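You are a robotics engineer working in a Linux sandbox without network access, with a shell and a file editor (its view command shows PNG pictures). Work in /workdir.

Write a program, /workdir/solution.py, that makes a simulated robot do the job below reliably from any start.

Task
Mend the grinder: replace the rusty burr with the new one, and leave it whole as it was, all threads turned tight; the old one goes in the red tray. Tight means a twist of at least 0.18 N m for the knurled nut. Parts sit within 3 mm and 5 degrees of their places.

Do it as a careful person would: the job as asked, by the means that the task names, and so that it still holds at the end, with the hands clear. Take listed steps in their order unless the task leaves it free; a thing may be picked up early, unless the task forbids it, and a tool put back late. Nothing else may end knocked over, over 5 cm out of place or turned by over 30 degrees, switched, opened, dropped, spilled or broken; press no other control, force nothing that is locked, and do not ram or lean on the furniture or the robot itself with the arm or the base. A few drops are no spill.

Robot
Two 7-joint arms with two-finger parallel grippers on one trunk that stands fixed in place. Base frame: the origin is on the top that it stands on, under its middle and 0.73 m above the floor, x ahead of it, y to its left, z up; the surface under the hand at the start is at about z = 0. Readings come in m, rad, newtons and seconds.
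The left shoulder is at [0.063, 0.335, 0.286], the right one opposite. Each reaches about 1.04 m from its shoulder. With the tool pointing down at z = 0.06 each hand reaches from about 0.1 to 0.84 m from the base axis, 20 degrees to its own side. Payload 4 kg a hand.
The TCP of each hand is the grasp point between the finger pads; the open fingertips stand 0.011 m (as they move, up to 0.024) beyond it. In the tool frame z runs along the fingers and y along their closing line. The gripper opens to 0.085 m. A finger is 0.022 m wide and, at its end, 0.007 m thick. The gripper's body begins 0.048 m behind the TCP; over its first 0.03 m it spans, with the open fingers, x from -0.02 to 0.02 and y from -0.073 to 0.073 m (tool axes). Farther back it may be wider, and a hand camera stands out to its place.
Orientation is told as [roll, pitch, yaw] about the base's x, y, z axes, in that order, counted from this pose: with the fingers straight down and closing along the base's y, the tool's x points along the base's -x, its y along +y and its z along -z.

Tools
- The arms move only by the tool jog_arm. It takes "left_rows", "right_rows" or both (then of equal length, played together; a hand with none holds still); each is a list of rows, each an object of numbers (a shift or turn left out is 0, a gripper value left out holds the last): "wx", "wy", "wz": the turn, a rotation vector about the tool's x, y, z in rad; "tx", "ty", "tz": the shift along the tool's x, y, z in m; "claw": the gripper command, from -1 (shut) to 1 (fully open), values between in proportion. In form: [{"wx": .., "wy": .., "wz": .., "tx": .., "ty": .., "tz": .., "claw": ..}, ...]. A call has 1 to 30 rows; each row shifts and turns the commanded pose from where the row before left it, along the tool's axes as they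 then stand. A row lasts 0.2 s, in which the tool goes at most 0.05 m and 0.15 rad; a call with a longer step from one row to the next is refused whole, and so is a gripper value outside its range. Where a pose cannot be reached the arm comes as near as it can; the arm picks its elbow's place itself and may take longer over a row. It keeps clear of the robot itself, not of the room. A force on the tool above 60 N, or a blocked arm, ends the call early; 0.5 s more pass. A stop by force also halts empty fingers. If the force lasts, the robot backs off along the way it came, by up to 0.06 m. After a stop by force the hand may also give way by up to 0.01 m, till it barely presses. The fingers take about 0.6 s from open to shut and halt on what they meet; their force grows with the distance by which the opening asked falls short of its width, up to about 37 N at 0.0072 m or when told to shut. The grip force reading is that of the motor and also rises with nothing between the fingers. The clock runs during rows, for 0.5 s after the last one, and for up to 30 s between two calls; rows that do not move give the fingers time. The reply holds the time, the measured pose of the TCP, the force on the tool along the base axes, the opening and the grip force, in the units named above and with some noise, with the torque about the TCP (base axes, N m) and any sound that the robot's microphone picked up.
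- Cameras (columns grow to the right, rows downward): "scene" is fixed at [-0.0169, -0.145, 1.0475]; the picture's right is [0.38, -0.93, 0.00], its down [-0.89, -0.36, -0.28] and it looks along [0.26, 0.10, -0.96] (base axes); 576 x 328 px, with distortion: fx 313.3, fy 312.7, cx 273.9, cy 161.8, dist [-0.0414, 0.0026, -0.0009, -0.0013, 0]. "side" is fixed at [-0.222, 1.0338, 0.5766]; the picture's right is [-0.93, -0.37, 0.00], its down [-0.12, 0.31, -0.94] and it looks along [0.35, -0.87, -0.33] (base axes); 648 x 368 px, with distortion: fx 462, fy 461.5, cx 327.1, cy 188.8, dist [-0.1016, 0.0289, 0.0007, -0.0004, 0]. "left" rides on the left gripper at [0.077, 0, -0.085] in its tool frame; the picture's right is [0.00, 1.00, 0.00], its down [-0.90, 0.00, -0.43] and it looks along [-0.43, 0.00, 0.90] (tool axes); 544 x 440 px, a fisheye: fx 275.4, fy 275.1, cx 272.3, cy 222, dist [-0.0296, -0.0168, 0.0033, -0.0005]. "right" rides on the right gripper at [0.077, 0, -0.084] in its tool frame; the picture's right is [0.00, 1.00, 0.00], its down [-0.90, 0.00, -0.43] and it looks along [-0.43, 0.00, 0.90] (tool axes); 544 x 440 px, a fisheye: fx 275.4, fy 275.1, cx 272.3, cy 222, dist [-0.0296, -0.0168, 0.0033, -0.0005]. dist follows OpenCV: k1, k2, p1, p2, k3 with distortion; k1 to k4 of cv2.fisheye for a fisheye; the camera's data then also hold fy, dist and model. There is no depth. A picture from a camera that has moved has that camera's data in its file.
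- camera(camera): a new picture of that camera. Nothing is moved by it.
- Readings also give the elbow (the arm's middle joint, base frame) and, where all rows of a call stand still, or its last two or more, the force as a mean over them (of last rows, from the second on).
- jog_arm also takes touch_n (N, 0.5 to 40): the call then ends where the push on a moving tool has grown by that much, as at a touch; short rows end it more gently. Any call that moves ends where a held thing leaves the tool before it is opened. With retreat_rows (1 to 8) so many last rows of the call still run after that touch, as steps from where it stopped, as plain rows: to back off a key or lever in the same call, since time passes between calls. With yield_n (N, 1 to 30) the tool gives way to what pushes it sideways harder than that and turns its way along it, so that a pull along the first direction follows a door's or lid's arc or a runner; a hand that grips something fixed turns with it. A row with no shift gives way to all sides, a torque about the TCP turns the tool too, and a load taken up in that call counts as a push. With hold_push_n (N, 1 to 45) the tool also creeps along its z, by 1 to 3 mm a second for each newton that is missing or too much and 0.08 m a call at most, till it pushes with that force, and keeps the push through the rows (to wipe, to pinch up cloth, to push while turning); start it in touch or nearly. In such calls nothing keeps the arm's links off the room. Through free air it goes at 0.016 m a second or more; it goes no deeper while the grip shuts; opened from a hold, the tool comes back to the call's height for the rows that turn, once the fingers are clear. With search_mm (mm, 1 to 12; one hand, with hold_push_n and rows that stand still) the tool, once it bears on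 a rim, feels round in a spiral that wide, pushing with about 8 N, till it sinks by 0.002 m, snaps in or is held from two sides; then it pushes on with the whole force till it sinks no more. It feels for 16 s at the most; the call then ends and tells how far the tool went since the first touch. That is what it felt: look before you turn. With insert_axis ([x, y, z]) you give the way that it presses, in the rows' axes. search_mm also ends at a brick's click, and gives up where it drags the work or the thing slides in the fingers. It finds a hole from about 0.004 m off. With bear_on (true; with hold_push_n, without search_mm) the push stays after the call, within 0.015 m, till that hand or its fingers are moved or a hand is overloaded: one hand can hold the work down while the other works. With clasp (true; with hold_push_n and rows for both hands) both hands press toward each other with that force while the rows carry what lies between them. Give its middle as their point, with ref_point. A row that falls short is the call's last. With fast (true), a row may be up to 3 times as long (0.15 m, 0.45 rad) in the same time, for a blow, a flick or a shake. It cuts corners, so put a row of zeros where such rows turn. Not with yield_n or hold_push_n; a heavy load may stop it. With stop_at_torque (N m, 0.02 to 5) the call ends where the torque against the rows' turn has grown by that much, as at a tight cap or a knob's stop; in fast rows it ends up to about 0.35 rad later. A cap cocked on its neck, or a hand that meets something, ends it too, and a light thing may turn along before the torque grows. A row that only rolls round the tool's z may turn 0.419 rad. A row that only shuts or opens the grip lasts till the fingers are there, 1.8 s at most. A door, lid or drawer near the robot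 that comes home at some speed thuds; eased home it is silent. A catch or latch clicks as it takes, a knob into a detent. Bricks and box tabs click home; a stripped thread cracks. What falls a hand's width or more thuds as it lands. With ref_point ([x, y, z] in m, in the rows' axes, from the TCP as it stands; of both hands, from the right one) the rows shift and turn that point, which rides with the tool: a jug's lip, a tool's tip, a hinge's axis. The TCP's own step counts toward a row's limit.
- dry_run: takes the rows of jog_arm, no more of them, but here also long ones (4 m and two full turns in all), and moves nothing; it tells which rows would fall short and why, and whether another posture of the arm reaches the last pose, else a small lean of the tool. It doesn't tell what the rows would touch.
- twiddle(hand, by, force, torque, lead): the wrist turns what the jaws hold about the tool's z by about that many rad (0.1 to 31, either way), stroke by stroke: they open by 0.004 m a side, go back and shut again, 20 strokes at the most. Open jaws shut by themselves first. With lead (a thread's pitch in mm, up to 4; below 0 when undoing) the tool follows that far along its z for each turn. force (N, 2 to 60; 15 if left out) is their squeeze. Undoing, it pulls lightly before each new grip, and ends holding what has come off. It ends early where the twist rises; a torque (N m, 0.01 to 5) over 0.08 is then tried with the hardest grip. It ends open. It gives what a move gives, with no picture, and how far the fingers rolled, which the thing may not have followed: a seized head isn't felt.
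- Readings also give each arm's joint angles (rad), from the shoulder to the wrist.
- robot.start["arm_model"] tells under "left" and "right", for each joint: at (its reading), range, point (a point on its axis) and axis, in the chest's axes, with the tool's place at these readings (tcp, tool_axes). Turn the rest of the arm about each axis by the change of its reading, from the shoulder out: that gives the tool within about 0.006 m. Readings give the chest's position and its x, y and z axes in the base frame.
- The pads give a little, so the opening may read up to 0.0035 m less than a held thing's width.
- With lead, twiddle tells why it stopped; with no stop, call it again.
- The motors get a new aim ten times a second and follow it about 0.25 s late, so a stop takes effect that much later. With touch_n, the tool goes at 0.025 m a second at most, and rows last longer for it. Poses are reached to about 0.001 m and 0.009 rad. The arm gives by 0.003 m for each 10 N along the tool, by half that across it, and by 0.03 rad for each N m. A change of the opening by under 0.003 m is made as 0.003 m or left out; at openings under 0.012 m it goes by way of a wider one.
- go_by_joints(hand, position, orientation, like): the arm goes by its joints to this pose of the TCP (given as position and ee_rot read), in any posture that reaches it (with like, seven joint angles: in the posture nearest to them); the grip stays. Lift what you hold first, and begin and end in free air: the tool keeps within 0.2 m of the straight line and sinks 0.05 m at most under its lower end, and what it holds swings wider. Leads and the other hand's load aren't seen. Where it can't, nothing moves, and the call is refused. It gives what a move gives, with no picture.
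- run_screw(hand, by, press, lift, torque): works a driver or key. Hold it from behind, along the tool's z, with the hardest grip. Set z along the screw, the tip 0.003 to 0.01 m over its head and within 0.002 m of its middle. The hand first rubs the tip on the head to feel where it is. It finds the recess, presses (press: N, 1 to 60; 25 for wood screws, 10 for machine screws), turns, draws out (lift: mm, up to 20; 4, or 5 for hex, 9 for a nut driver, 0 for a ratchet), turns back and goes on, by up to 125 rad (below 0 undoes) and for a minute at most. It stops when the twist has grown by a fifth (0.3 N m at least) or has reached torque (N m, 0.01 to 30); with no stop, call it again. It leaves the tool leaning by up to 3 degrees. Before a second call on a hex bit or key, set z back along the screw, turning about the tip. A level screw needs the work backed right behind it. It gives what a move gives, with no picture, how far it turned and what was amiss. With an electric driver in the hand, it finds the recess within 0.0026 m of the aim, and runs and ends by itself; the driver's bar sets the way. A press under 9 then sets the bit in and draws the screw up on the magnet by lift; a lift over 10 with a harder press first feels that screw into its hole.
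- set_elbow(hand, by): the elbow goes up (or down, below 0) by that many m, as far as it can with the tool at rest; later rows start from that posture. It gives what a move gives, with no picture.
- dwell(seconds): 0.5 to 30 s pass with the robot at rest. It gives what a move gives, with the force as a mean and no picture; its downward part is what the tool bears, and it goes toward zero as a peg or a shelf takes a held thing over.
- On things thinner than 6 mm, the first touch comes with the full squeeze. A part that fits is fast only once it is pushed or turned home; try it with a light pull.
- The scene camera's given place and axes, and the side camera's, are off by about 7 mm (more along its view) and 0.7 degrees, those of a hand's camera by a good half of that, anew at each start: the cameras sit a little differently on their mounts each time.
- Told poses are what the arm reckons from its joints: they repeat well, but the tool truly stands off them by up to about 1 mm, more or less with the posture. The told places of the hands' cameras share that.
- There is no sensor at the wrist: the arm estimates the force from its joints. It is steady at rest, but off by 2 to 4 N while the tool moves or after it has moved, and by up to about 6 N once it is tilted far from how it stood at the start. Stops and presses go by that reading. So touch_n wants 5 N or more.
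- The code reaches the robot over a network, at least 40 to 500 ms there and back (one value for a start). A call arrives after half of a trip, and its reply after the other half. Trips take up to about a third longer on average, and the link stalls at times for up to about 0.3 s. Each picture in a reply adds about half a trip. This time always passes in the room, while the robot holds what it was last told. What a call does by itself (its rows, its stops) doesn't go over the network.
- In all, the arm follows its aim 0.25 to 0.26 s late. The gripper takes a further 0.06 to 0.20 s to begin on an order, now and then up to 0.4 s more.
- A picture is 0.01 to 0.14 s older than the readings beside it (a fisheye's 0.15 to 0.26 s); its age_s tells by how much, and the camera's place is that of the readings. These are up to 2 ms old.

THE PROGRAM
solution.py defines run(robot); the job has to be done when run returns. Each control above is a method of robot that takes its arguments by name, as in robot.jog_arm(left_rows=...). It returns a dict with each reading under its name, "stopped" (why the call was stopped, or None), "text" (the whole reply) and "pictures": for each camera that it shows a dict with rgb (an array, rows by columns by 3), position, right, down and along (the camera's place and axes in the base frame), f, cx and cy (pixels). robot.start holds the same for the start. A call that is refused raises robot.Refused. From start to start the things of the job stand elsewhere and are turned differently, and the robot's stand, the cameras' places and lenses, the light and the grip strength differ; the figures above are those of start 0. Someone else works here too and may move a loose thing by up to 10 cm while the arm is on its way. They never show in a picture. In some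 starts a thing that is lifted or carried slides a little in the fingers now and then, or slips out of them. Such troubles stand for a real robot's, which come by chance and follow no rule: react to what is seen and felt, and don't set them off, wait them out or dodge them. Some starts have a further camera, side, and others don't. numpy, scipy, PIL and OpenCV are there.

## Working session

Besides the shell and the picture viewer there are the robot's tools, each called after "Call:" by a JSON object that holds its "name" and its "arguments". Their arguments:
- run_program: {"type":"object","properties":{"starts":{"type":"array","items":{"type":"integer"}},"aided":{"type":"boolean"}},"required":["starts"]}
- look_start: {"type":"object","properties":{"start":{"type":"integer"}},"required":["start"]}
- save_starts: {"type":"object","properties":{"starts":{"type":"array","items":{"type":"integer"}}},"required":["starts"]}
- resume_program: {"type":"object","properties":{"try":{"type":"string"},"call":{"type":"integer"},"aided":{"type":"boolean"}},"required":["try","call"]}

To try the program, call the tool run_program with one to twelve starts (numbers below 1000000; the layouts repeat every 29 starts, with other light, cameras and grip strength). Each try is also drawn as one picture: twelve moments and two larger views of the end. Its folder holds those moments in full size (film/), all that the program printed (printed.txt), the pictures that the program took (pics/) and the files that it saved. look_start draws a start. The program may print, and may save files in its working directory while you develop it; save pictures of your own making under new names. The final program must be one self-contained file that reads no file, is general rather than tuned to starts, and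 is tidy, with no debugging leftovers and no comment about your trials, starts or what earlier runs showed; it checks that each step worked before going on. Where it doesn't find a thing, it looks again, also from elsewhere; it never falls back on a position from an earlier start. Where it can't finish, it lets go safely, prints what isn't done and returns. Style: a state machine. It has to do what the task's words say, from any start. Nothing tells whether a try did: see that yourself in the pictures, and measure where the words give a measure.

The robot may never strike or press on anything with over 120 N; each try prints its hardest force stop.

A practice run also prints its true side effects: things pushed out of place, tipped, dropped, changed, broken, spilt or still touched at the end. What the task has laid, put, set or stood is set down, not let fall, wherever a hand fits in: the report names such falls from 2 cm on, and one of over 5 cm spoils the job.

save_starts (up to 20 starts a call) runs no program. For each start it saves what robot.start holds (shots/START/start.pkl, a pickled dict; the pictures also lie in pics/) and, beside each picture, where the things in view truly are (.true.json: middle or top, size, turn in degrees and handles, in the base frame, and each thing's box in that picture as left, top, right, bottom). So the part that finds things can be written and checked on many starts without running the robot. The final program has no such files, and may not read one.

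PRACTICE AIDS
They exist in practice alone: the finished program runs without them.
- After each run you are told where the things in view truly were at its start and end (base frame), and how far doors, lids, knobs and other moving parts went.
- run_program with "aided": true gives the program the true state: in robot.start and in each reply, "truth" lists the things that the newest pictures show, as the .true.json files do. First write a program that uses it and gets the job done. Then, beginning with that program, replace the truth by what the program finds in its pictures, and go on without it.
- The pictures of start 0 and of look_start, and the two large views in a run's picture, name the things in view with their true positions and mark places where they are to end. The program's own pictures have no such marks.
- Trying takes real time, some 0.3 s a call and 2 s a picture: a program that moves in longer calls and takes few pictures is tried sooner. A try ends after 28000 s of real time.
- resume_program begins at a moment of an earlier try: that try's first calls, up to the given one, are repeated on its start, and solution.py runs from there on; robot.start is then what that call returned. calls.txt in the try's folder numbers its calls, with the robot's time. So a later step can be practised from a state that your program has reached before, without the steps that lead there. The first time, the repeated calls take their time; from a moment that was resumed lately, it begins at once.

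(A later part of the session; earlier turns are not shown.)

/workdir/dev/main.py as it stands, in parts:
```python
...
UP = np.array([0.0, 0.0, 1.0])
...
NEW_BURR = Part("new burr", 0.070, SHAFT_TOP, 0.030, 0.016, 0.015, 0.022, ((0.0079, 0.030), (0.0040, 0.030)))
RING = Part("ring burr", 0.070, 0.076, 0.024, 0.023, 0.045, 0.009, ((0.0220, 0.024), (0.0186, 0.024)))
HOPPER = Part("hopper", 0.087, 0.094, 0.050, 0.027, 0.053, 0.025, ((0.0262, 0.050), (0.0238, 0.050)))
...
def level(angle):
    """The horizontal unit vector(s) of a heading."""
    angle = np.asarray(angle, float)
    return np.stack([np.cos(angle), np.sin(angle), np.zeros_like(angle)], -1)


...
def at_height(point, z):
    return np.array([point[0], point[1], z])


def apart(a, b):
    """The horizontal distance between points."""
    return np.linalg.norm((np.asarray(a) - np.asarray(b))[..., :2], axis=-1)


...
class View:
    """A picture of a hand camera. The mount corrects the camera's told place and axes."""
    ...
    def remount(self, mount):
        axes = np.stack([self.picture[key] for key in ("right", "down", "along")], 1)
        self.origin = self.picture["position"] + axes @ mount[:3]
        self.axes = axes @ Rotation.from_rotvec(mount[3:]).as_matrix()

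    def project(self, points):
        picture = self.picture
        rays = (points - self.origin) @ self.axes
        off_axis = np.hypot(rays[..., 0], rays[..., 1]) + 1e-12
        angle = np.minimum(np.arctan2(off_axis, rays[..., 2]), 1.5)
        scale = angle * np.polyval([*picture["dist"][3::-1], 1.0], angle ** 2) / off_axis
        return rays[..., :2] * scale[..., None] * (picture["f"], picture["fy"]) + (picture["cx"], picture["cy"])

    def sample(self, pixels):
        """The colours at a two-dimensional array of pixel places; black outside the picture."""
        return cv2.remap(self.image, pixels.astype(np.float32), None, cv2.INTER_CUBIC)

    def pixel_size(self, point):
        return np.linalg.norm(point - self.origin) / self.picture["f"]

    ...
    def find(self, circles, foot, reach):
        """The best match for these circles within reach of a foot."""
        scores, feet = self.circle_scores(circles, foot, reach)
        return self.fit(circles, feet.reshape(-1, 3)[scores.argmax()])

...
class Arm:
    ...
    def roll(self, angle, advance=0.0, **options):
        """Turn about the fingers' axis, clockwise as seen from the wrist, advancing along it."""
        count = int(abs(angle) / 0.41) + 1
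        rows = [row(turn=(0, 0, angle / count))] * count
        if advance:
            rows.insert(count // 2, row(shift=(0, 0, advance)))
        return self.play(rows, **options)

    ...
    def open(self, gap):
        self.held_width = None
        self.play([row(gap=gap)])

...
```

View /tmp/m1.png

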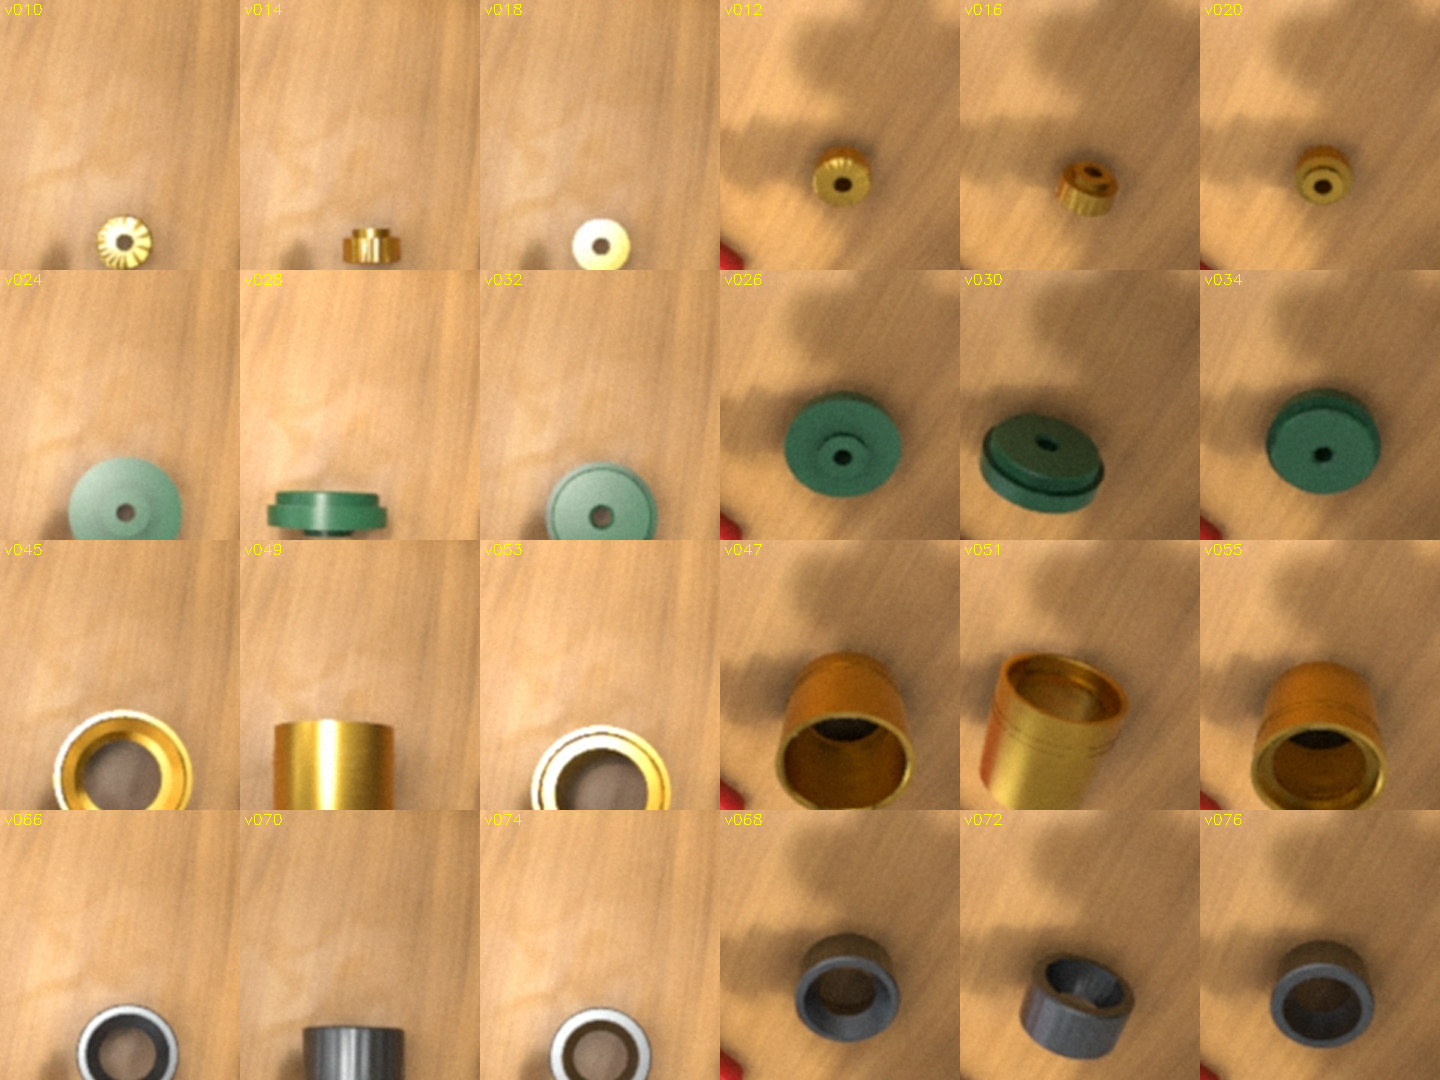

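View /tmp/m2.png

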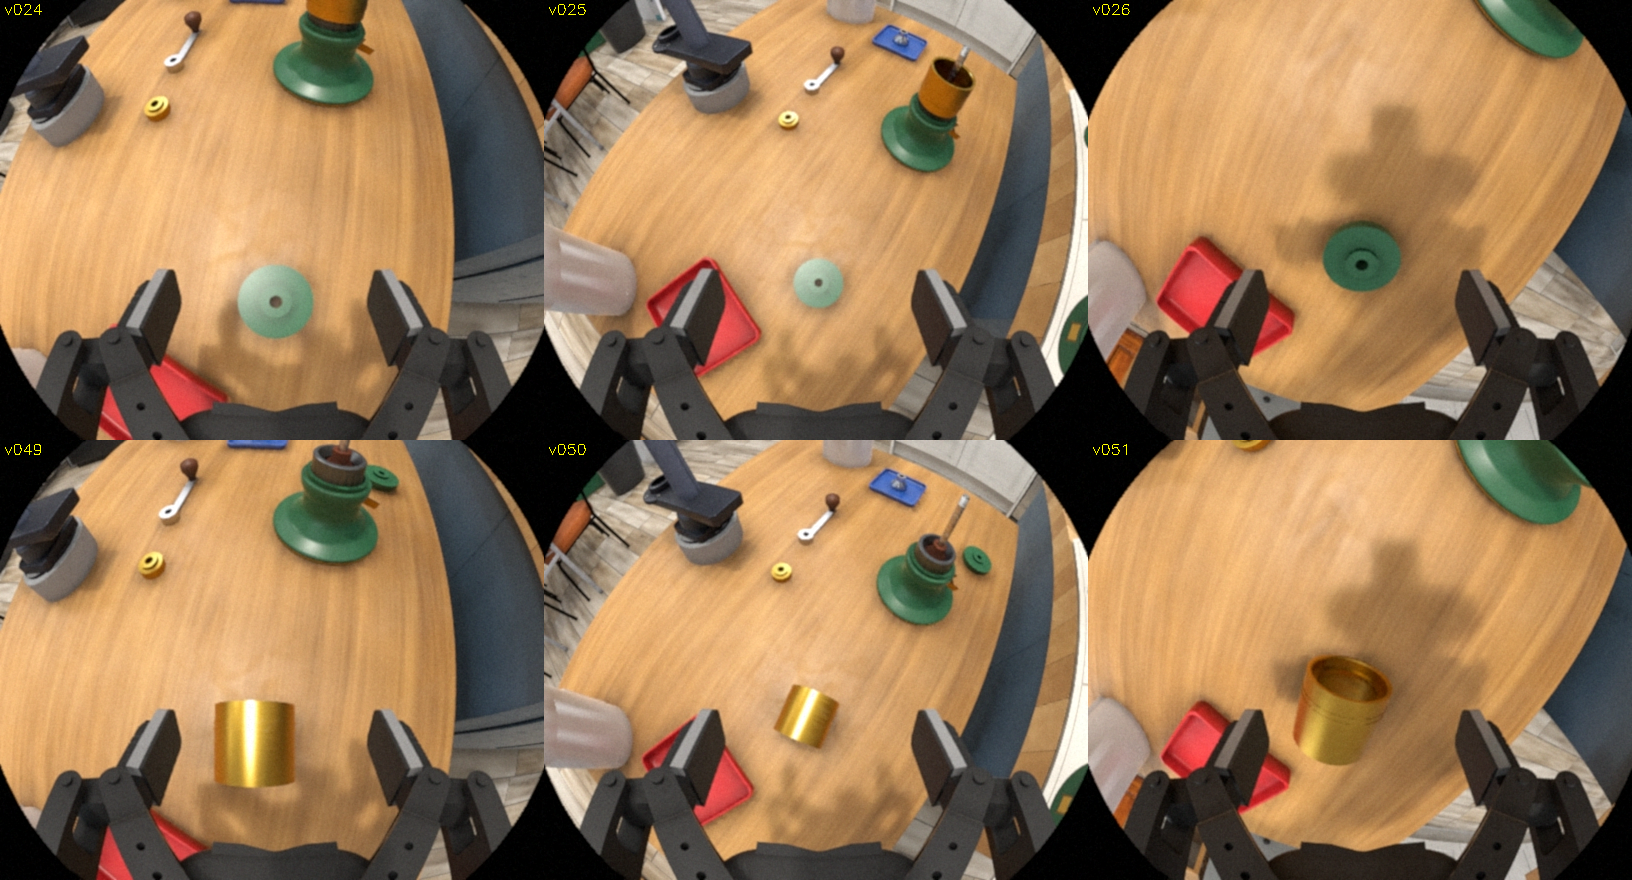

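```bash
cd /workdir; cat > dev/ld.py <<'E'
import pickle,glob,sys,numpy as np,cv2
sys.path.insert(0,'/workdir/dev')
def load(f,M):
    P,r,t,st=pickle.load(open(f[:-4]+'.pkl','rb')); P=dict(P); P['rgb']=cv2.imread(f[:-4]+'.png')[...,::-1].copy()
    return M.View(P,st['mount']),r,t,st
E
cat > /tmp/prof.py <<'E'
import sys; sys.path.insert(0,'/workdir/dev')
from ld import *; import main as M
def crop(f,c,up,half=0.032,z=None):
    v,r,t,st=load(f,M); up=np.array(up,float); up/=np.linalg.norm(up); side=np.cross(up,M.UP)
    s=np.arange(-half,half,0.000125)
    pts=np.array(c)+s[None,:,None]*side-s[:,None,None]*up
    im=v.sample(v.project(pts)).clip(0,255).astype(np.uint8)[...,::-1].copy()
    n=len(s)
    for k in range(-30,31,5):
        p=int(n/2+k*8)
        cv2.line(im,(p,0),(p,8 if k%10 else 16),(0,0,0),1); cv2.line(im,(0,p),(8 if k%10 else 16,p),(0,0,0),1)
        for q in range(-30,31,5): cv2.circle(im,(p,int(n/2+q*8)),1,(255,0,0),-1)
    return im
ims=[]
for n in (14,28,49,70):
    f=f'runs/014_start5/v{n:03d}.pkl'; st=pickle.load(open(f,'rb'))[3]['state']; ims.append(crop(f,st[3],np.array(st[4])*[1,1,0]))
f='runs/011_start11/v111.pkl'; t=pickle.load(open(f,'rb'))[2]
b=[x for x in t if 'rust' in x['name'] or 'old' in x['name']][0]; print(b)
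ims.append(crop(f,b.get('centre'),(1,0,0)))
ims.append(ims[0]*0)
cv2.imwrite('/tmp/m1.png',np.vstack([np.hstack(ims[:3]),np.hstack(ims[3:])]))
E
python /tmp/prof.py
```

```text
{'name': 'rusty burr', 'centre': [0.191, -0.299, 0.016], 'size': [0.033, 0.031, 0.03], 'yaw': 155.0, 'tilt': 110, 'foot_top_z': [-0.01, 0.043]}
```

View /tmp/m1.png

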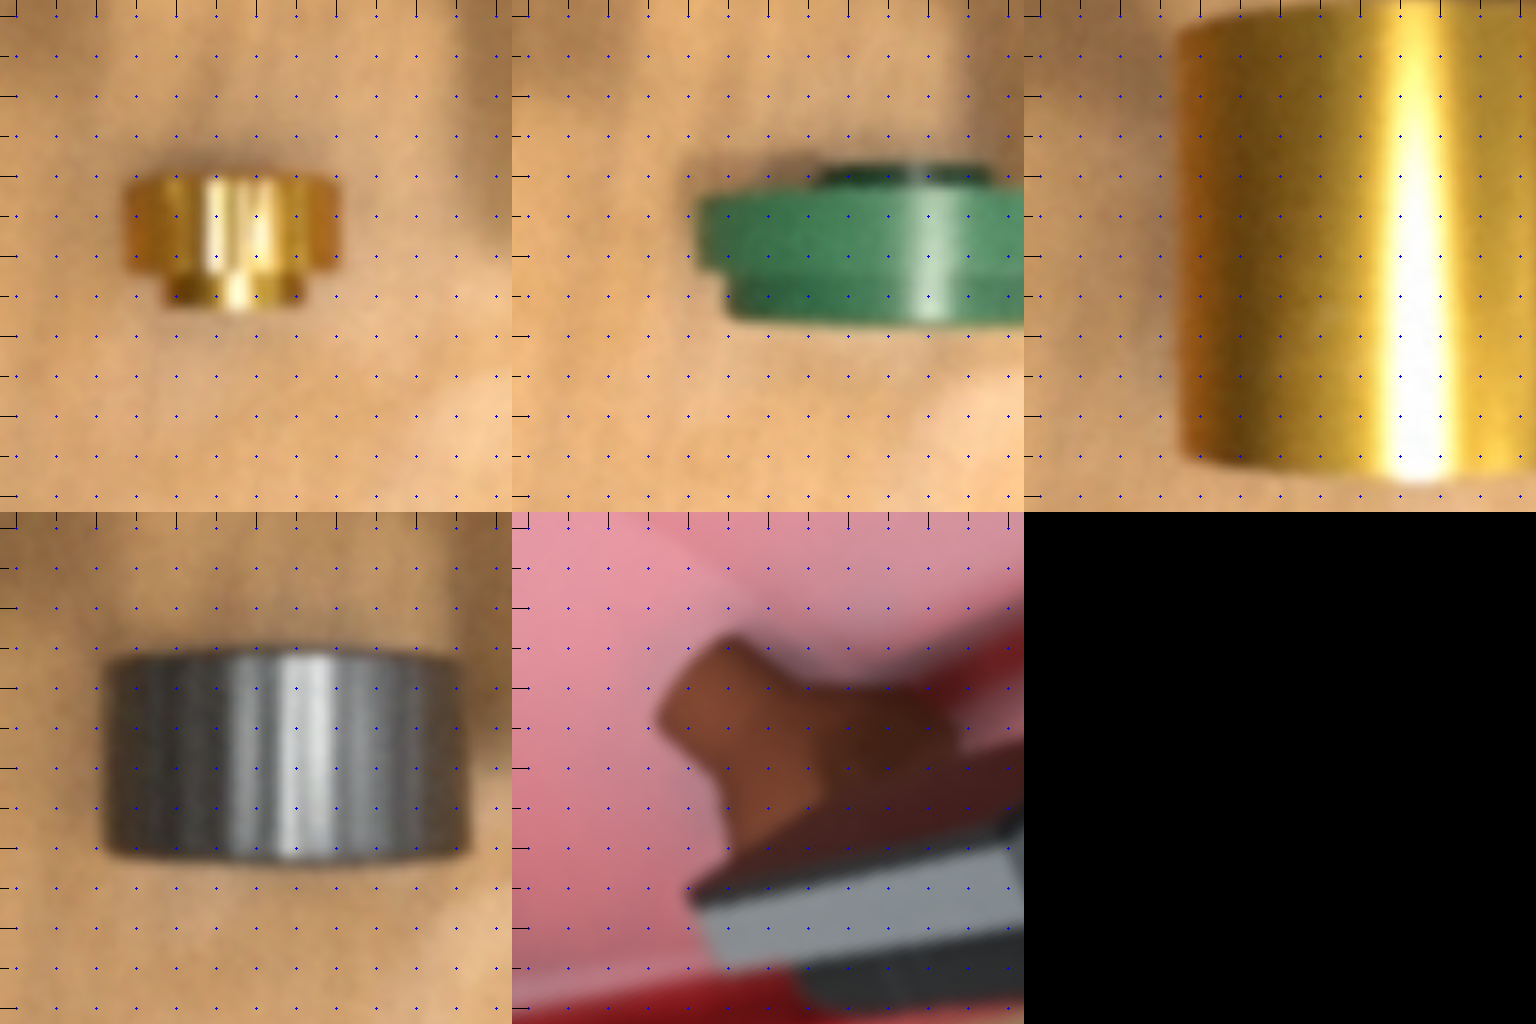

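```bash
cd /workdir; cat > /tmp/prof2.py <<'E'
import sys; sys.path.insert(0,'/workdir/dev')
from ld import *; import main as M
def crop(v,c,half=0.032):
    s=np.arange(-half,half,0.000125)
    pts=np.array(c)+s[None,:,None]*np.array([1,0,0])-s[:,None,None]*np.array([0,1,0])
    im=v.sample(v.project(pts)).clip(0,255).astype(np.uint8)[...,::-1].copy()
    n=len(s)
    for k in range(-30,31,1):
        p=int(n/2+k*8); cv2.line(im,(p,n//2),(p,n//2+(3 if k%5 else 9)),(255,0,0),1)
    return im
ims=[]
for n,circ in ((45,M.HOPPER.circles),(53,M.HOPPER.circles[:1]),(66,M.RING.circles),(74,M.RING.circles[:1])):
    f=f'runs/014_start9/v{n:03d}.pkl'; v,r,t,st=load(f,M); st=st['state']; print(st[1:3])
    s=v.find(circ,M.at_height(st[3],0),0.02); print(s,v.origin); ims.append(crop(v,s.foot+M.UP*circ[0][1]))
# new burr pictures
best=[]
for f in sorted(glob.glob('runs/011_start4/v*.pkl')):
    P,r,t,st=pickle.load(open(f,'rb'))
    for x in t or []:
        if 'new' in x['name'] and 'burr' in x['name']:
            c=np.array(x.get('centre')); d=P['position']-c; 
            best.append((f,round(np.linalg.norm(d),3),round(np.degrees(np.arccos(d[2]/np.linalg.norm(d)))),c))
for b in best:
    if b[1]<0.3: print(b)
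cv2.imwrite('/tmp/m1.png',np.vstack([np.hstack(ims[:2]),np.hstack(ims[2:])]))
E
python /tmp/prof2.py; ls runs
```

```text
('hopper', 'k')
Sighting(foot=array([ 0.28994333, -0.1594499 ,  0.        ]), support=np.float64(0.875), size=np.float64(1.0102918883176646)) [ 0.28873111 -0.15952848  0.20725161]
('hopper', 'k1')
Sighting(foot=array([ 0.28875178, -0.15288559,  0.        ]), support=np.float64(0.5694444444444444), size=np.float64(0.9721602201260173)) [ 0.2888396  -0.15474282  0.20785024]
('ring burr', 'k')
Sighting(foot=array([ 0.29056489, -0.1595266 ,  0.        ]), support=np.float64(1.0), size=np.float64(0.9881979178828998)) [ 0.28880919 -0.16012044  0.20745437]
('ring burr', 'k1')
Sighting(foot=array([ 0.28890794, -0.152652  ,  0.        ]), support=np.float64(1.0), size=np.float64(0.98893453092886)) [ 0.28844017 -0.15373662  0.20725039]
('runs/011_start4/v009.pkl', np.float64(0.257), 64, array([0.224, 0.229, 0.019]))
('runs/011_start4/v010.pkl', np.float64(0.156), 44, array([0.224, 0.229, 0.019]))
('runs/011_start4/v021.pkl', np.float64(0.19), 4, array([0.224, 0.229, 0.019]))
('runs/011_start4/v022.pkl', np.float64(0.147), 3, array([0.224, 0.229, 0.019]))
('runs/011_start4/v023.pkl', np.float64(0.146), 3, array([0.214, 0.003, 0.215]))
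('runs/011_start4/v024.pkl', np.float64(0.145), 3, array([0.214, 0.003, 0.198]))
('runs/011_start4/v025.pkl', np.float64(0.245), 0, array([0.215, 0.003, 0.085]))
('runs/011_start4/v026.pkl', np.float64(0.177), 48, array([0.215, 0.003, 0.085]))
('runs/011_start4/v027.pkl', np.float64(0.145), 65, array([0.215, 0.003, 0.085]))
('runs/011_start4/v028.pkl', np.float64(0.26), 1, array([0.215, 0.003, 0.085]))
('runs/011_start4/v029.pkl', np.float64(0.142), 3, array([0.215, 0.003, 0.085]))
('runs/011_start4/v030.pkl', np.float64(0.244), 0, array([0.214, 0.003, 0.085]))
('runs/011_start4/v031.pkl', np.float64(0.247), 62, array([0.214, 0.003, 0.085]))
('runs/011_start4/v032.pkl', np.float64(0.232), 71, array([0.214, 0.003, 0.085]))
('runs/011_start4/v033.pkl', np.float64(0.275), 1, array([0.214, 0.003, 0.085]))
('runs/011_start4/v034.pkl', np.float64(0.174), 2, array([0.214, 0.003, 0.085]))
('runs/011_start4/v035.pkl', np.float64(0.244), 0, array([0.214, 0.003, 0.085]))
('runs/011_start4/v036.pkl', np.float64(0.177), 49, array([0.214, 0.003, 0.085]))
('runs/011_start4/v037.pkl', np.float64(0.222), 58, array([0.214, 0.003, 0.085]))
('runs/011_start4/v038.pkl', np.float64(0.199), 73, array([0.214, 0.003, 0.085]))
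('runs/011_start4/v039.pkl', np.float64(0.258), 1, array([0.214, 0.003, 0.085]))
('runs/011_start4/v040.pkl', np.float64(0.239), 1, array([0.214, 0.003, 0.085]))
('runs/011_start4/v041.pkl', np.float64(0.245), 0, array([0.214, 0.003, 0.085]))
('runs/011_start4/v042.pkl', np.float64(0.205), 54, array([0.214, 0.003, 0.085]))
('runs/011_start4/v043.pkl', np.float64(0.176), 71, array([0.214, 0.003, 0.085]))
('runs/011_start4/v044.pkl', np.float64(0.257), 2, array([0.214, 0.003, 0.085]))
('runs/011_start4/v045.pkl', np.float64(0.238), 2, array([0.214, 0.003, 0.085]))
('runs/011_start4/v046.pkl', np.float64(0.244), 0, array([0.214, 0.003, 0.085]))
('runs/011_start4/v047.pkl', np.float64(0.244), 0, array([0.214, 0.003, 0.085]))
('runs/011_start4/v048.pkl', np.float64(0.244), 0, array([0.214, 0.003, 0.085]))
('runs/011_start4/v049.pkl', np.float64(0.173), 46, array([0.214, 0.003, 0.085]))
('runs/011_start4/v050.pkl', np.float64(0.139), 65, array([0.214, 0.003, 0.085]))
('runs/011_start4/v051.pkl', np.float64(0.258), 2, array([0.214, 0.003, 0.085]))
('runs/011_start4/v052.pkl', np.float64(0.24), 2, array([0.214, 0.003, 0.085]))
('runs/011_start4/v053.pkl', np.float64(0.244), 0, array([0.214, 0.003, 0.085]))
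('runs/011_start4/v054.pkl', np.float64(0.213), 21, array([0.214, 0.003, 0.085]))
('runs/011_start4/v055.pkl', np.float64(0.211), 21, array([0.214, 0.003, 0.085]))
('runs/011_start4/v056.pkl', np.float64(0.209), 22, array([0.214, 0.003, 0.085]))
('runs/011_start4/v057.pkl', np.float64(0.208), 22, array([0.214, 0.003, 0.085]))
('runs/011_start4/v058.pkl', np.float64(0.209), 22, array([0.214, 0.003, 0.085]))
('runs/011_start4/v059.pkl', np.float64(0.206), 22, array([0.214, 0.003, 0.085]))
('runs/011_start4/v060.pkl', np.float64(0.205), 22, array([0.214, 0.002, 0.085]))
('runs/011_start4/v061.pkl', np.float64(0.206), 22, array([0.214, 0.002, 0.085]))
('runs/011_start4/v062.pkl', np.float64(0.206), 22, array([0.214, 0.003, 0.085]))
('runs/011_start4/v063.pkl', np.float64(0.244), 0, array([0.214, 0.003, 0.085]))
003_start0
004_start0
005_start0
006_start0
007_start2
008_start2
009_start3
009_start5
010_start16
010_start18
010_start2
010_start27
010_start3
010_start8
011_start1
011_start10
011_start11
011_start3
011_start4
011_start6
011_start7
011_start9
012_start7
013_start3
013_start4
013_start5
013_start7
013_start9
014_start4
014_start5
014_start7
014_start9
```

View /tmp/m1.png

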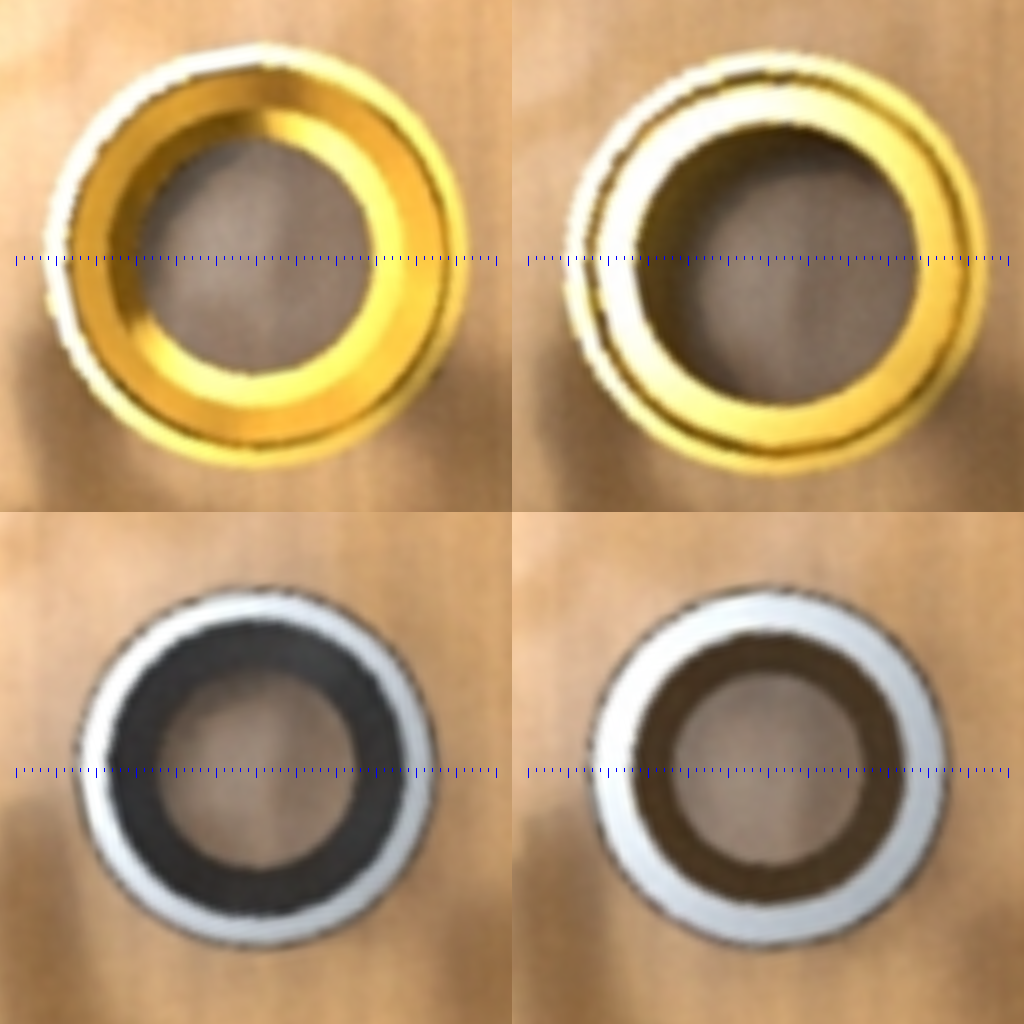

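```bash
cd /workdir; cat > dev/zoom.py <<'E'
import sys; sys.path.insert(0,'/workdir/dev')
from ld import *
def face(v,c,half=0.032,n=400,marks=None):
    """picture as seen from the camera toward c, vertical up"""
    d=np.array(c)-v.origin; d/=np.linalg.norm(d); side=np.cross(d,[0,0,1.0]); side/=np.linalg.norm(side); up=np.cross(side,d)
    s=np.linspace(-half,half,n)
    pts=np.array(c)+s[None,:,None]*side-s[:,None,None]*up
    im=v.sample(v.project(pts)).clip(0,255).astype(np.uint8)[...,::-1].copy()
    for P,col in marks or []:
        r=P-v.origin; q=v.origin+r*((np.array(c)-v.origin)@d/(r@d))[:,None]-c
        for a,b in zip(q@side,q@up): cv2.circle(im,(int((a+half)/2/half*n),int((half-b)/2/half*n)),1,col,-1)
    return im
def sheet(ims,cols,out):
    ims=list(ims); ims+=[ims[0]*0]*(-len(ims)%cols)
    cv2.imwrite(out,np.vstack([np.hstack(ims[i:i+cols]) for i in range(0,len(ims),cols)]))
E
cat > /tmp/p3.py <<'E'
import sys; sys.path.insert(0,'/workdir/dev')
from zoom import *; import main as M
ims=[]
def circ(c,l):
    return np.concatenate([c+M.UP*h+r*M.level(np.arange(36)*np.pi/18) for r,h in l])
v=load('runs/011_start4/v010.pkl',M)[0]; c=np.array([0.224,0.229,0.019])
ims.append(face(v,c,0.025)); 
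v=load('runs/011_start4/v022.pkl',M)[0]; s=v.find(M.NEW_BURR.circles,c-M.UP*0.015,0.01); ims.append(face(v,c,0.025))
v=load('runs/011_start4/v010.pkl',M)[0]; ims.append(face(v,c,0.025,marks=[(circ(s.foot,[(0.016,0),(0.016,0.003),(0.0079,0.019),(0.0079,0.03)]),(255,0,0))]))
best=[]
for f in sorted(glob.glob('runs/01[1-4]_start[4579]/v*.pkl')):
    P,r,t,st=pickle.load(open(f,'rb'))
    for x in t or []:
        if 'crank' in x['name']:
            c=np.array(x.get('centre')); d=P['position']-c; a=np.degrees(np.arccos(d[2]/np.linalg.norm(d)))
            if c[2]<0.03 and a>40 and np.linalg.norm(d)<0.2: best.append((np.linalg.norm(d),f,c,a,x))
best.sort(key=lambda b:b[0])
for b in best[:10:2]:
    print(b); ims.append(face(load(b[1],M)[0],b[2],0.06))
sheet(ims,4,'/tmp/m1.png')
E
python /tmp/p3.py
```

```text
(np.float64(0.17333476281461835), 'runs/011_start9/v028.pkl', array([ 0.305, -0.104,  0.02 ]), np.float64(43.03344223210576), {'name': 'grinder crank', 'centre': [0.305, -0.104, 0.02], 'size': [0.097, 0.023, 0.04], 'yaw': 106.0, 'tilt': 0, 'foot_top_z': [0.0, 0.04]})
```

View /tmp/m1.png

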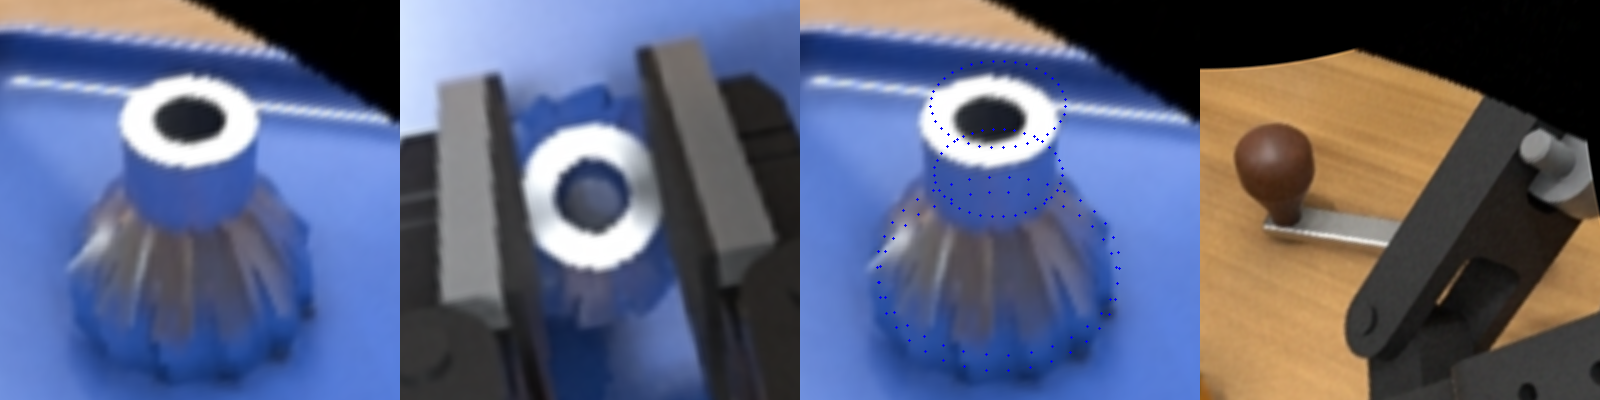

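```bash
cd /workdir; cat > /tmp/pose.py <<'E'
import sys,time; sys.path.insert(0,'/workdir/dev')
from zoom import *; import main as M
from main import UP,level,at_height,apart,wrap
CONE=((4,0),(15.5,0),(7.9,19),(7.9,30),(4,30))
PROF={'nut':((4,0),(8.7,0),(8.7,4.5),(13,4.5),(13,16),(4,16)),
'lid':((4,0),(23.3,0),(23.3,6),(26.3,6),(26.3,15.5),(10.5,15.5),(10.5,19),(4,19)),
'hopper':((24,0),(26.5,0),(26.5,50),(24,50),(22.7,15),(18.4,7),(24,7)),
'ring burr':((17,0),(22.4,0),(22.4,24),(18.7,24),(12.9,15)),
'rusty burr':CONE,'new burr':CONE}
def axis_of(lean,heading): return np.cos(lean)*UP+np.sin(lean)*level(heading)
def rest(prof,lean):
    p=np.array(prof)/1000; H=p[:,1].max()
    return (p[:,0]*np.sin(lean)-(p[:,1]-H/2)*np.cos(lean)).max()
def outline(prof,axis,eye,spacing=0.0015):
    p=np.array(prof)/1000; H=p[:,1].max(); eye=eye+axis*H/2
    high=eye@axis; far=np.linalg.norm(eye-high*axis)+1e-9; near=(eye-high*axis)/far; side=np.cross(axis,near)
    P,T=[],[]
    for (r,h),(dr,dh) in zip(p,np.roll(p,-1,0)-p):
        a=np.arange(0,2*np.pi,spacing/r)[:,None]
        P.append(h*axis+r*(np.cos(a)*near+np.sin(a)*side)); T.append(np.cos(a)*side-np.sin(a)*near)
        c=(r+dr*(high-h)/dh)/far if dh>0 else 2
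        if abs(c)<1:
            for s in (1,-1):
                rad=c*near+s*np.sqrt(1-c*c)*side; d=dh*axis+dr*rad; t=np.arange(spacing/2,dh,spacing)[:,None]/dh
                P.append(h*axis+r*rad+t*d); T.append(d/np.linalg.norm(d)+0*t)
    P,T=np.concatenate(P),np.concatenate(T)
    solid=cv2.erode(cv2.fillPoly(np.zeros((256,256),np.uint8),[np.round(p*4000).astype(np.int32)+[0,4]],1),np.ones((3,3)))
    ray=eye-P; ray/=np.linalg.norm(ray,axis=1,keepdims=True)
    S=P[:,None]+np.arange(0.001,0.075,0.001)[:,None]*ray[:,None]
    h=S@axis; r=np.linalg.norm(S-h[...,None]*axis,axis=2)
    hid=solid[np.clip(np.round(h*4000)+4,0,255).astype(int),np.clip(np.round(r*4000),0,255).astype(int)].any(1)
    return P[~hid]-axis*H/2,T[~hid]
EPS=30
def field(v,blur):
    key=round(blur,1)
    if not hasattr(v,'F'): v.F={}
    if key not in v.F:
        gx,gy=(cv2.Sobel(v.image,cv2.CV_32F,*o)/8 for o in ((1,0),(0,1)))
        T=np.stack([(gx*gx).sum(2),2*(gx*gy).sum(2),(gy*gy).sum(2)],2)
        E=T[...,0]+T[...,2]
        T=T/(cv2.dilate(E,np.ones((3,3)))+EPS)[...,None]
        e=T[...,0]+T[...,2]
        T=T-0.3*e[...,None]*np.array([1,0,1],np.float32)
        v.F[key]=cv2.GaussianBlur(T,(0,0),key) if key>0.3 else T
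    return v.F[key]
def scores(views,prof,axis,middles,step):
    tot,n=0,0
    c=middles.mean(0)
    for v in views:
        P,T=outline(prof,axis,v.origin-c)
        t=v.project(c+P+1e-4*T)-v.project(c+P); w=np.linalg.norm(t,axis=1)/1e-4*v.pixel_size(c); t/=np.linalg.norm(t,axis=1,keepdims=True)+1e-12
        W=np.stack([t[:,1]**2,-t[:,0]*t[:,1],t[:,0]**2],1)*w[:,None]
        F=cv2.remap(field(v,0.5*step/v.pixel_size(c)),v.project(middles[:,None]+P).astype(np.float32),None,cv2.INTER_LINEAR)
        tot=tot+np.einsum('mpk,pk->m',F,W); n+=w.sum()
    return tot/n
def grid(c,step,n):
    s=np.arange(-n,n+1)*step
    return c+np.stack(np.meshgrid(s,s,[0.0]),-1).reshape(-1,3)
def match(views,name,c,floor=0.0,n=12):
    prof=PROF[name]; out=[]
    slant=np.radians(104 if prof is CONE else 90)
    def best(lean,heads,c,step,n):
        g=grid(at_height(c,floor+rest(prof,lean)),step,n); r=[]
        for h in heads:
            s=scores(views,prof,axis_of(lean,h),g,step); r.append((s.max(),lean,h,g[s.argmax()]))
        return max(r,key=lambda x:x[0])
    half=np.arange(15)*np.pi/15
    for lean,heads in ((0,[0]),(np.pi,[0]),(slant,half),(slant,half+np.pi)):
        b=best(lean,heads,c,0.002,n)
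        for step,dh in ((0.001,0.06),(0.0004,0.02)):
            b=best(lean,b[2]+(np.arange(-2,3)*dh if len(heads)>1 else np.zeros(1)),b[3],step,3)
        out.append(b)
    return out
def cases():
    for s in (5,7,9):
        fs=[f for f in sorted(glob.glob(f'runs/014_start{s}/v*.pkl')) if isinstance(pickle.load(open(f,'rb'))[3]['state'],tuple)]
        for i in range(0,len(fs),3):
            st=pickle.load(open(fs[i],'rb'))[3]['state']; yield s,fs[i:i+3],st[1],np.array(st[3]),np.array(st[4])
if __name__=='__main__':
    ims=[]
    for s,fs,name,c,up in cases():
        V=[load(f,M)[0] for f in fs]; t=time.time(); line=f"{s} {name:9s} up{up[2]:+.0f},{up[1]:+.0f}"
        for use in ([0,2],[2],[1]):
            r=match([V[k] for k in use],name,c); k=int(np.argmax([b[0] for b in r])); ax=axis_of(*r[k][1:3])
            line+=f" | {'OK ' if ax@up>0.8 else 'BAD'} "+' '.join(f'{b[0]:.2f}' for b in r)
            if use==[0,2]:
                line+=f' d{1e3*apart(r[k][3],c):.0f}'
                if s==5: ims+=[face(V[j],r[k][3],0.04,200,[(r[k][3]+outline(PROF[name],ax,V[j].origin-r[k][3])[0],(255,0,0))]) for j in (2,)]
        print(line,f'{time.time()-t:.1f}s')
    sheet(ims,6,'/tmp/m1.png')
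E
python /tmp/pose.py
```

```text
5 nut       up+1,+0 | OK  0.35 0.23 0.17 0.17 d1 | OK  0.39 0.22 0.21 0.19 | OK  0.36 0.34 0.24 0.26 1.0s
5 nut       up+0,-1 | OK  0.19 0.17 0.29 0.32 d3 | OK  0.23 0.20 0.33 0.35 | BAD 0.25 0.21 0.22 0.27 0.9s
5 nut       up-1,-0 | OK  0.38 0.40 0.19 0.18 d2 | OK  0.35 0.40 0.24 0.22 | BAD 0.53 0.34 0.27 0.24 1.0s
5 lid       up+1,+0 | OK  0.43 0.30 0.14 0.14 d0 | OK  0.45 0.31 0.18 0.19 | OK  0.43 0.31 0.15 0.20 2.0s
5 lid       up+0,-1 | OK  0.15 0.16 0.27 0.40 d17 | OK  0.21 0.20 0.29 0.42 | OK  0.15 0.17 0.24 0.35 2.5s
5 lid       up-1,-0 | OK  0.33 0.39 0.15 0.14 d1 | OK  0.37 0.40 0.17 0.18 | OK  0.31 0.40 0.17 0.15 2.6s
5 lid       up+0,+1 | OK  0.14 0.14 0.39 0.25 d1 | OK  0.19 0.19 0.38 0.25 | OK  0.17 0.18 0.31 0.21 2.5s
5 lid       up+1,+0 | OK  0.44 0.30 0.15 0.14 d1 | OK  0.45 0.32 0.18 0.18 | OK  0.43 0.32 0.16 0.17 2.7s
5 hopper    up+1,+0 | OK  0.41 0.32 0.22 0.24 d2 | OK  0.38 0.30 0.24 0.24 | OK  0.43 0.38 0.26 0.26 2.6s
5 hopper    up-0,-1 | BAD 0.11 0.11 0.41 0.36 d14 | BAD 0.14 0.13 0.38 0.31 | OK  0.16 0.17 0.44 0.44 2.6s
5 hopper    up-1,-0 | OK  0.33 0.38 0.21 0.23 d4 | BAD 0.34 0.34 0.26 0.26 | OK  0.32 0.35 0.26 0.25 2.7s
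5 hopper    up-0,+1 | OK  0.11 0.11 0.39 0.32 d12 | OK  0.13 0.13 0.35 0.26 | BAD 0.17 0.18 0.37 0.37 2.8s
5 hopper    up+1,+0 | OK  0.40 0.32 0.23 0.24 d2 | OK  0.37 0.29 0.25 0.25 | OK  0.43 0.38 0.26 0.26 2.7s
5 ring burr up+1,+0 | OK  0.44 0.28 0.20 0.20 d1 | OK  0.38 0.31 0.22 0.22 | OK  0.57 0.44 0.25 0.25 1.9s
5 ring burr up-0,-1 | OK  0.15 0.15 0.36 0.41 d3 | OK  0.17 0.15 0.35 0.41 | OK  0.22 0.24 0.39 0.40 1.9s
5 ring burr up-1,-0 | OK  0.31 0.46 0.17 0.16 d3 | OK  0.29 0.41 0.22 0.23 | OK  0.41 0.56 0.25 0.26 1.9s
5 ring burr up-0,+1 | OK  0.14 0.14 0.39 0.34 d11 | OK  0.15 0.13 0.38 0.31 | BAD 0.21 0.21 0.39 0.40 1.8s
5 ring burr up+1,+0 | OK  0.44 0.28 0.19 0.21 d1 | OK  0.39 0.30 0.22 0.22 | OK  0.58 0.45 0.25 0.26 1.8s
7 nut       up+1,+0 | OK  0.33 0.19 0.16 0.18 d2 | OK  0.37 0.19 0.20 0.18 | OK  0.32 0.28 0.26 0.28 1.4s
7 nut       up+0,-1 | OK  0.17 0.15 0.30 0.32 d1 | OK  0.22 0.18 0.32 0.33 | BAD 0.22 0.20 0.23 0.20 1.3s
7 nut       up-1,-0 | BAD 0.38 0.37 0.21 0.18 d1 | OK  0.37 0.38 0.26 0.22 | BAD 0.55 0.34 0.20 0.23 1.3s
7 lid       up+1,+0 | OK  0.45 0.29 0.14 0.14 d2 | OK  0.48 0.31 0.18 0.18 | OK  0.42 0.31 0.17 0.16 2.7s
7 lid       up-0,-1 | OK  0.13 0.13 0.23 0.35 d1 | OK  0.19 0.18 0.28 0.38 | OK  0.16 0.17 0.25 0.33 2.5s
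7 lid       up-1,-0 | OK  0.30 0.40 0.15 0.14 d2 | OK  0.34 0.37 0.17 0.17 | OK  0.32 0.40 0.18 0.15 2.5s
7 lid       up-0,+1 | OK  0.13 0.13 0.37 0.24 d2 | OK  0.16 0.18 0.37 0.23 | OK  0.15 0.18 0.23 0.21 2.6s
7 lid       up+1,+0 | OK  0.43 0.28 0.13 0.13 d0 | OK  0.45 0.30 0.18 0.17 | OK  0.44 0.30 0.18 0.17 2.1s
7 hopper    up+1,+0 | OK  0.42 0.34 0.23 0.23 d1 | OK  0.38 0.30 0.23 0.25 | OK  0.44 0.37 0.24 0.24 1.8s
7 hopper    up+0,-1 | BAD 0.11 0.11 0.38 0.34 d12 | BAD 0.16 0.13 0.35 0.26 | OK  0.17 0.19 0.45 0.45 1.8s
7 hopper    up-1,-0 | OK  0.35 0.40 0.22 0.23 d2 | OK  0.35 0.35 0.23 0.24 | OK  0.30 0.35 0.25 0.25 1.9s
7 hopper    up+0,+1 | OK  0.11 0.11 0.37 0.30 d1 | OK  0.13 0.13 0.34 0.21 | BAD 0.16 0.18 0.36 0.36 2.0s
7 hopper    up+1,+0 | OK  0.43 0.34 0.23 0.24 d1 | OK  0.38 0.30 0.23 0.26 | OK  0.46 0.38 0.26 0.26 2.0s
7 ring burr up+1,+0 | OK  0.43 0.28 0.17 0.18 d2 | OK  0.42 0.31 0.24 0.24 | OK  0.53 0.38 0.27 0.26 1.4s
7 ring burr up-0,-1 | OK  0.14 0.15 0.38 0.42 d1 | OK  0.16 0.14 0.36 0.41 | OK  0.21 0.21 0.38 0.38 1.4s
7 ring burr up-1,-0 | OK  0.28 0.44 0.16 0.15 d1 | OK  0.28 0.43 0.21 0.21 | OK  0.36 0.53 0.24 0.24 1.3s
7 ring burr up+0,+1 | OK  0.13 0.13 0.40 0.35 d12 | OK  0.15 0.14 0.40 0.32 | BAD 0.21 0.22 0.36 0.36 1.3s
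7 ring burr up+1,+0 | OK  0.43 0.29 0.18 0.18 d1 | OK  0.41 0.32 0.21 0.21 | OK  0.54 0.38 0.28 0.28 1.4s
9 nut       up+1,+0 | OK  0.31 0.17 0.15 0.16 d1 | OK  0.35 0.17 0.18 0.19 | OK  0.29 0.24 0.20 0.22 0.9s
9 nut       up-0,-1 | OK  0.17 0.15 0.28 0.31 d1 | OK  0.22 0.17 0.32 0.35 | OK  0.21 0.20 0.25 0.27 1.2s
9 nut       up-1,-0 | OK  0.36 0.37 0.18 0.16 d0 | OK  0.35 0.38 0.23 0.21 | BAD 0.52 0.32 0.21 0.22 1.3s
9 lid       up+1,+0 | OK  0.43 0.25 0.12 0.13 d1 | OK  0.44 0.29 0.16 0.16 | OK  0.43 0.30 0.15 0.15 2.6s
9 lid       up-0,-1 | OK  0.12 0.12 0.27 0.36 d4 | OK  0.18 0.18 0.28 0.38 | OK  0.15 0.16 0.23 0.35 2.5s
9 lid       up-1,-0 | OK  0.33 0.37 0.13 0.12 d1 | OK  0.32 0.36 0.16 0.16 | OK  0.32 0.37 0.15 0.15 2.5s
9 lid       up-0,+1 | OK  0.14 0.15 0.31 0.21 d4 | OK  0.17 0.17 0.36 0.23 | OK  0.19 0.17 0.32 0.22 2.4s
9 lid       up+1,+0 | OK  0.45 0.27 0.13 0.13 d0 | OK  0.44 0.29 0.17 0.17 | OK  0.43 0.31 0.15 0.15 2.5s
9 hopper    up+1,+0 | OK  0.38 0.30 0.21 0.22 d1 | OK  0.36 0.28 0.24 0.25 | OK  0.48 0.39 0.24 0.24 2.5s
9 hopper    up-0,-1 | BAD 0.12 0.11 0.37 0.32 d13 | BAD 0.15 0.12 0.35 0.30 | OK  0.16 0.16 0.44 0.44 2.8s
9 hopper    up-1,-0 | OK  0.32 0.39 0.20 0.21 d1 | OK  0.32 0.32 0.19 0.22 | OK  0.31 0.36 0.24 0.24 2.3s
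9 hopper    up+0,+1 | OK  0.10 0.11 0.36 0.29 d3 | OK  0.12 0.13 0.35 0.23 | BAD 0.15 0.16 0.35 0.34 2.3s
9 hopper    up+1,+0 | OK  0.40 0.31 0.22 0.22 d1 | OK  0.37 0.28 0.24 0.24 | OK  0.46 0.38 0.26 0.25 2.5s
9 ring burr up+1,+0 | OK  0.41 0.27 0.17 0.18 d1 | OK  0.40 0.30 0.22 0.23 | OK  0.51 0.35 0.24 0.24 1.7s
9 ring burr up+0,-1 | OK  0.15 0.16 0.36 0.38 d12 | OK  0.16 0.15 0.31 0.39 | BAD 0.21 0.21 0.41 0.41 1.7s
9 ring burr up-1,-0 | OK  0.27 0.42 0.16 0.15 d2 | OK  0.26 0.42 0.19 0.21 | OK  0.34 0.50 0.25 0.24 1.7s
9 ring burr up-0,+1 | OK  0.13 0.14 0.39 0.35 d3 | OK  0.15 0.15 0.39 0.32 | BAD 0.19 0.20 0.34 0.34 1.6s
9 ring burr up+1,+0 | OK  0.41 0.27 0.17 0.18 d1 | OK  0.39 0.29 0.19 0.19 | OK  0.52 0.35 0.23 0.23 1.7s
```

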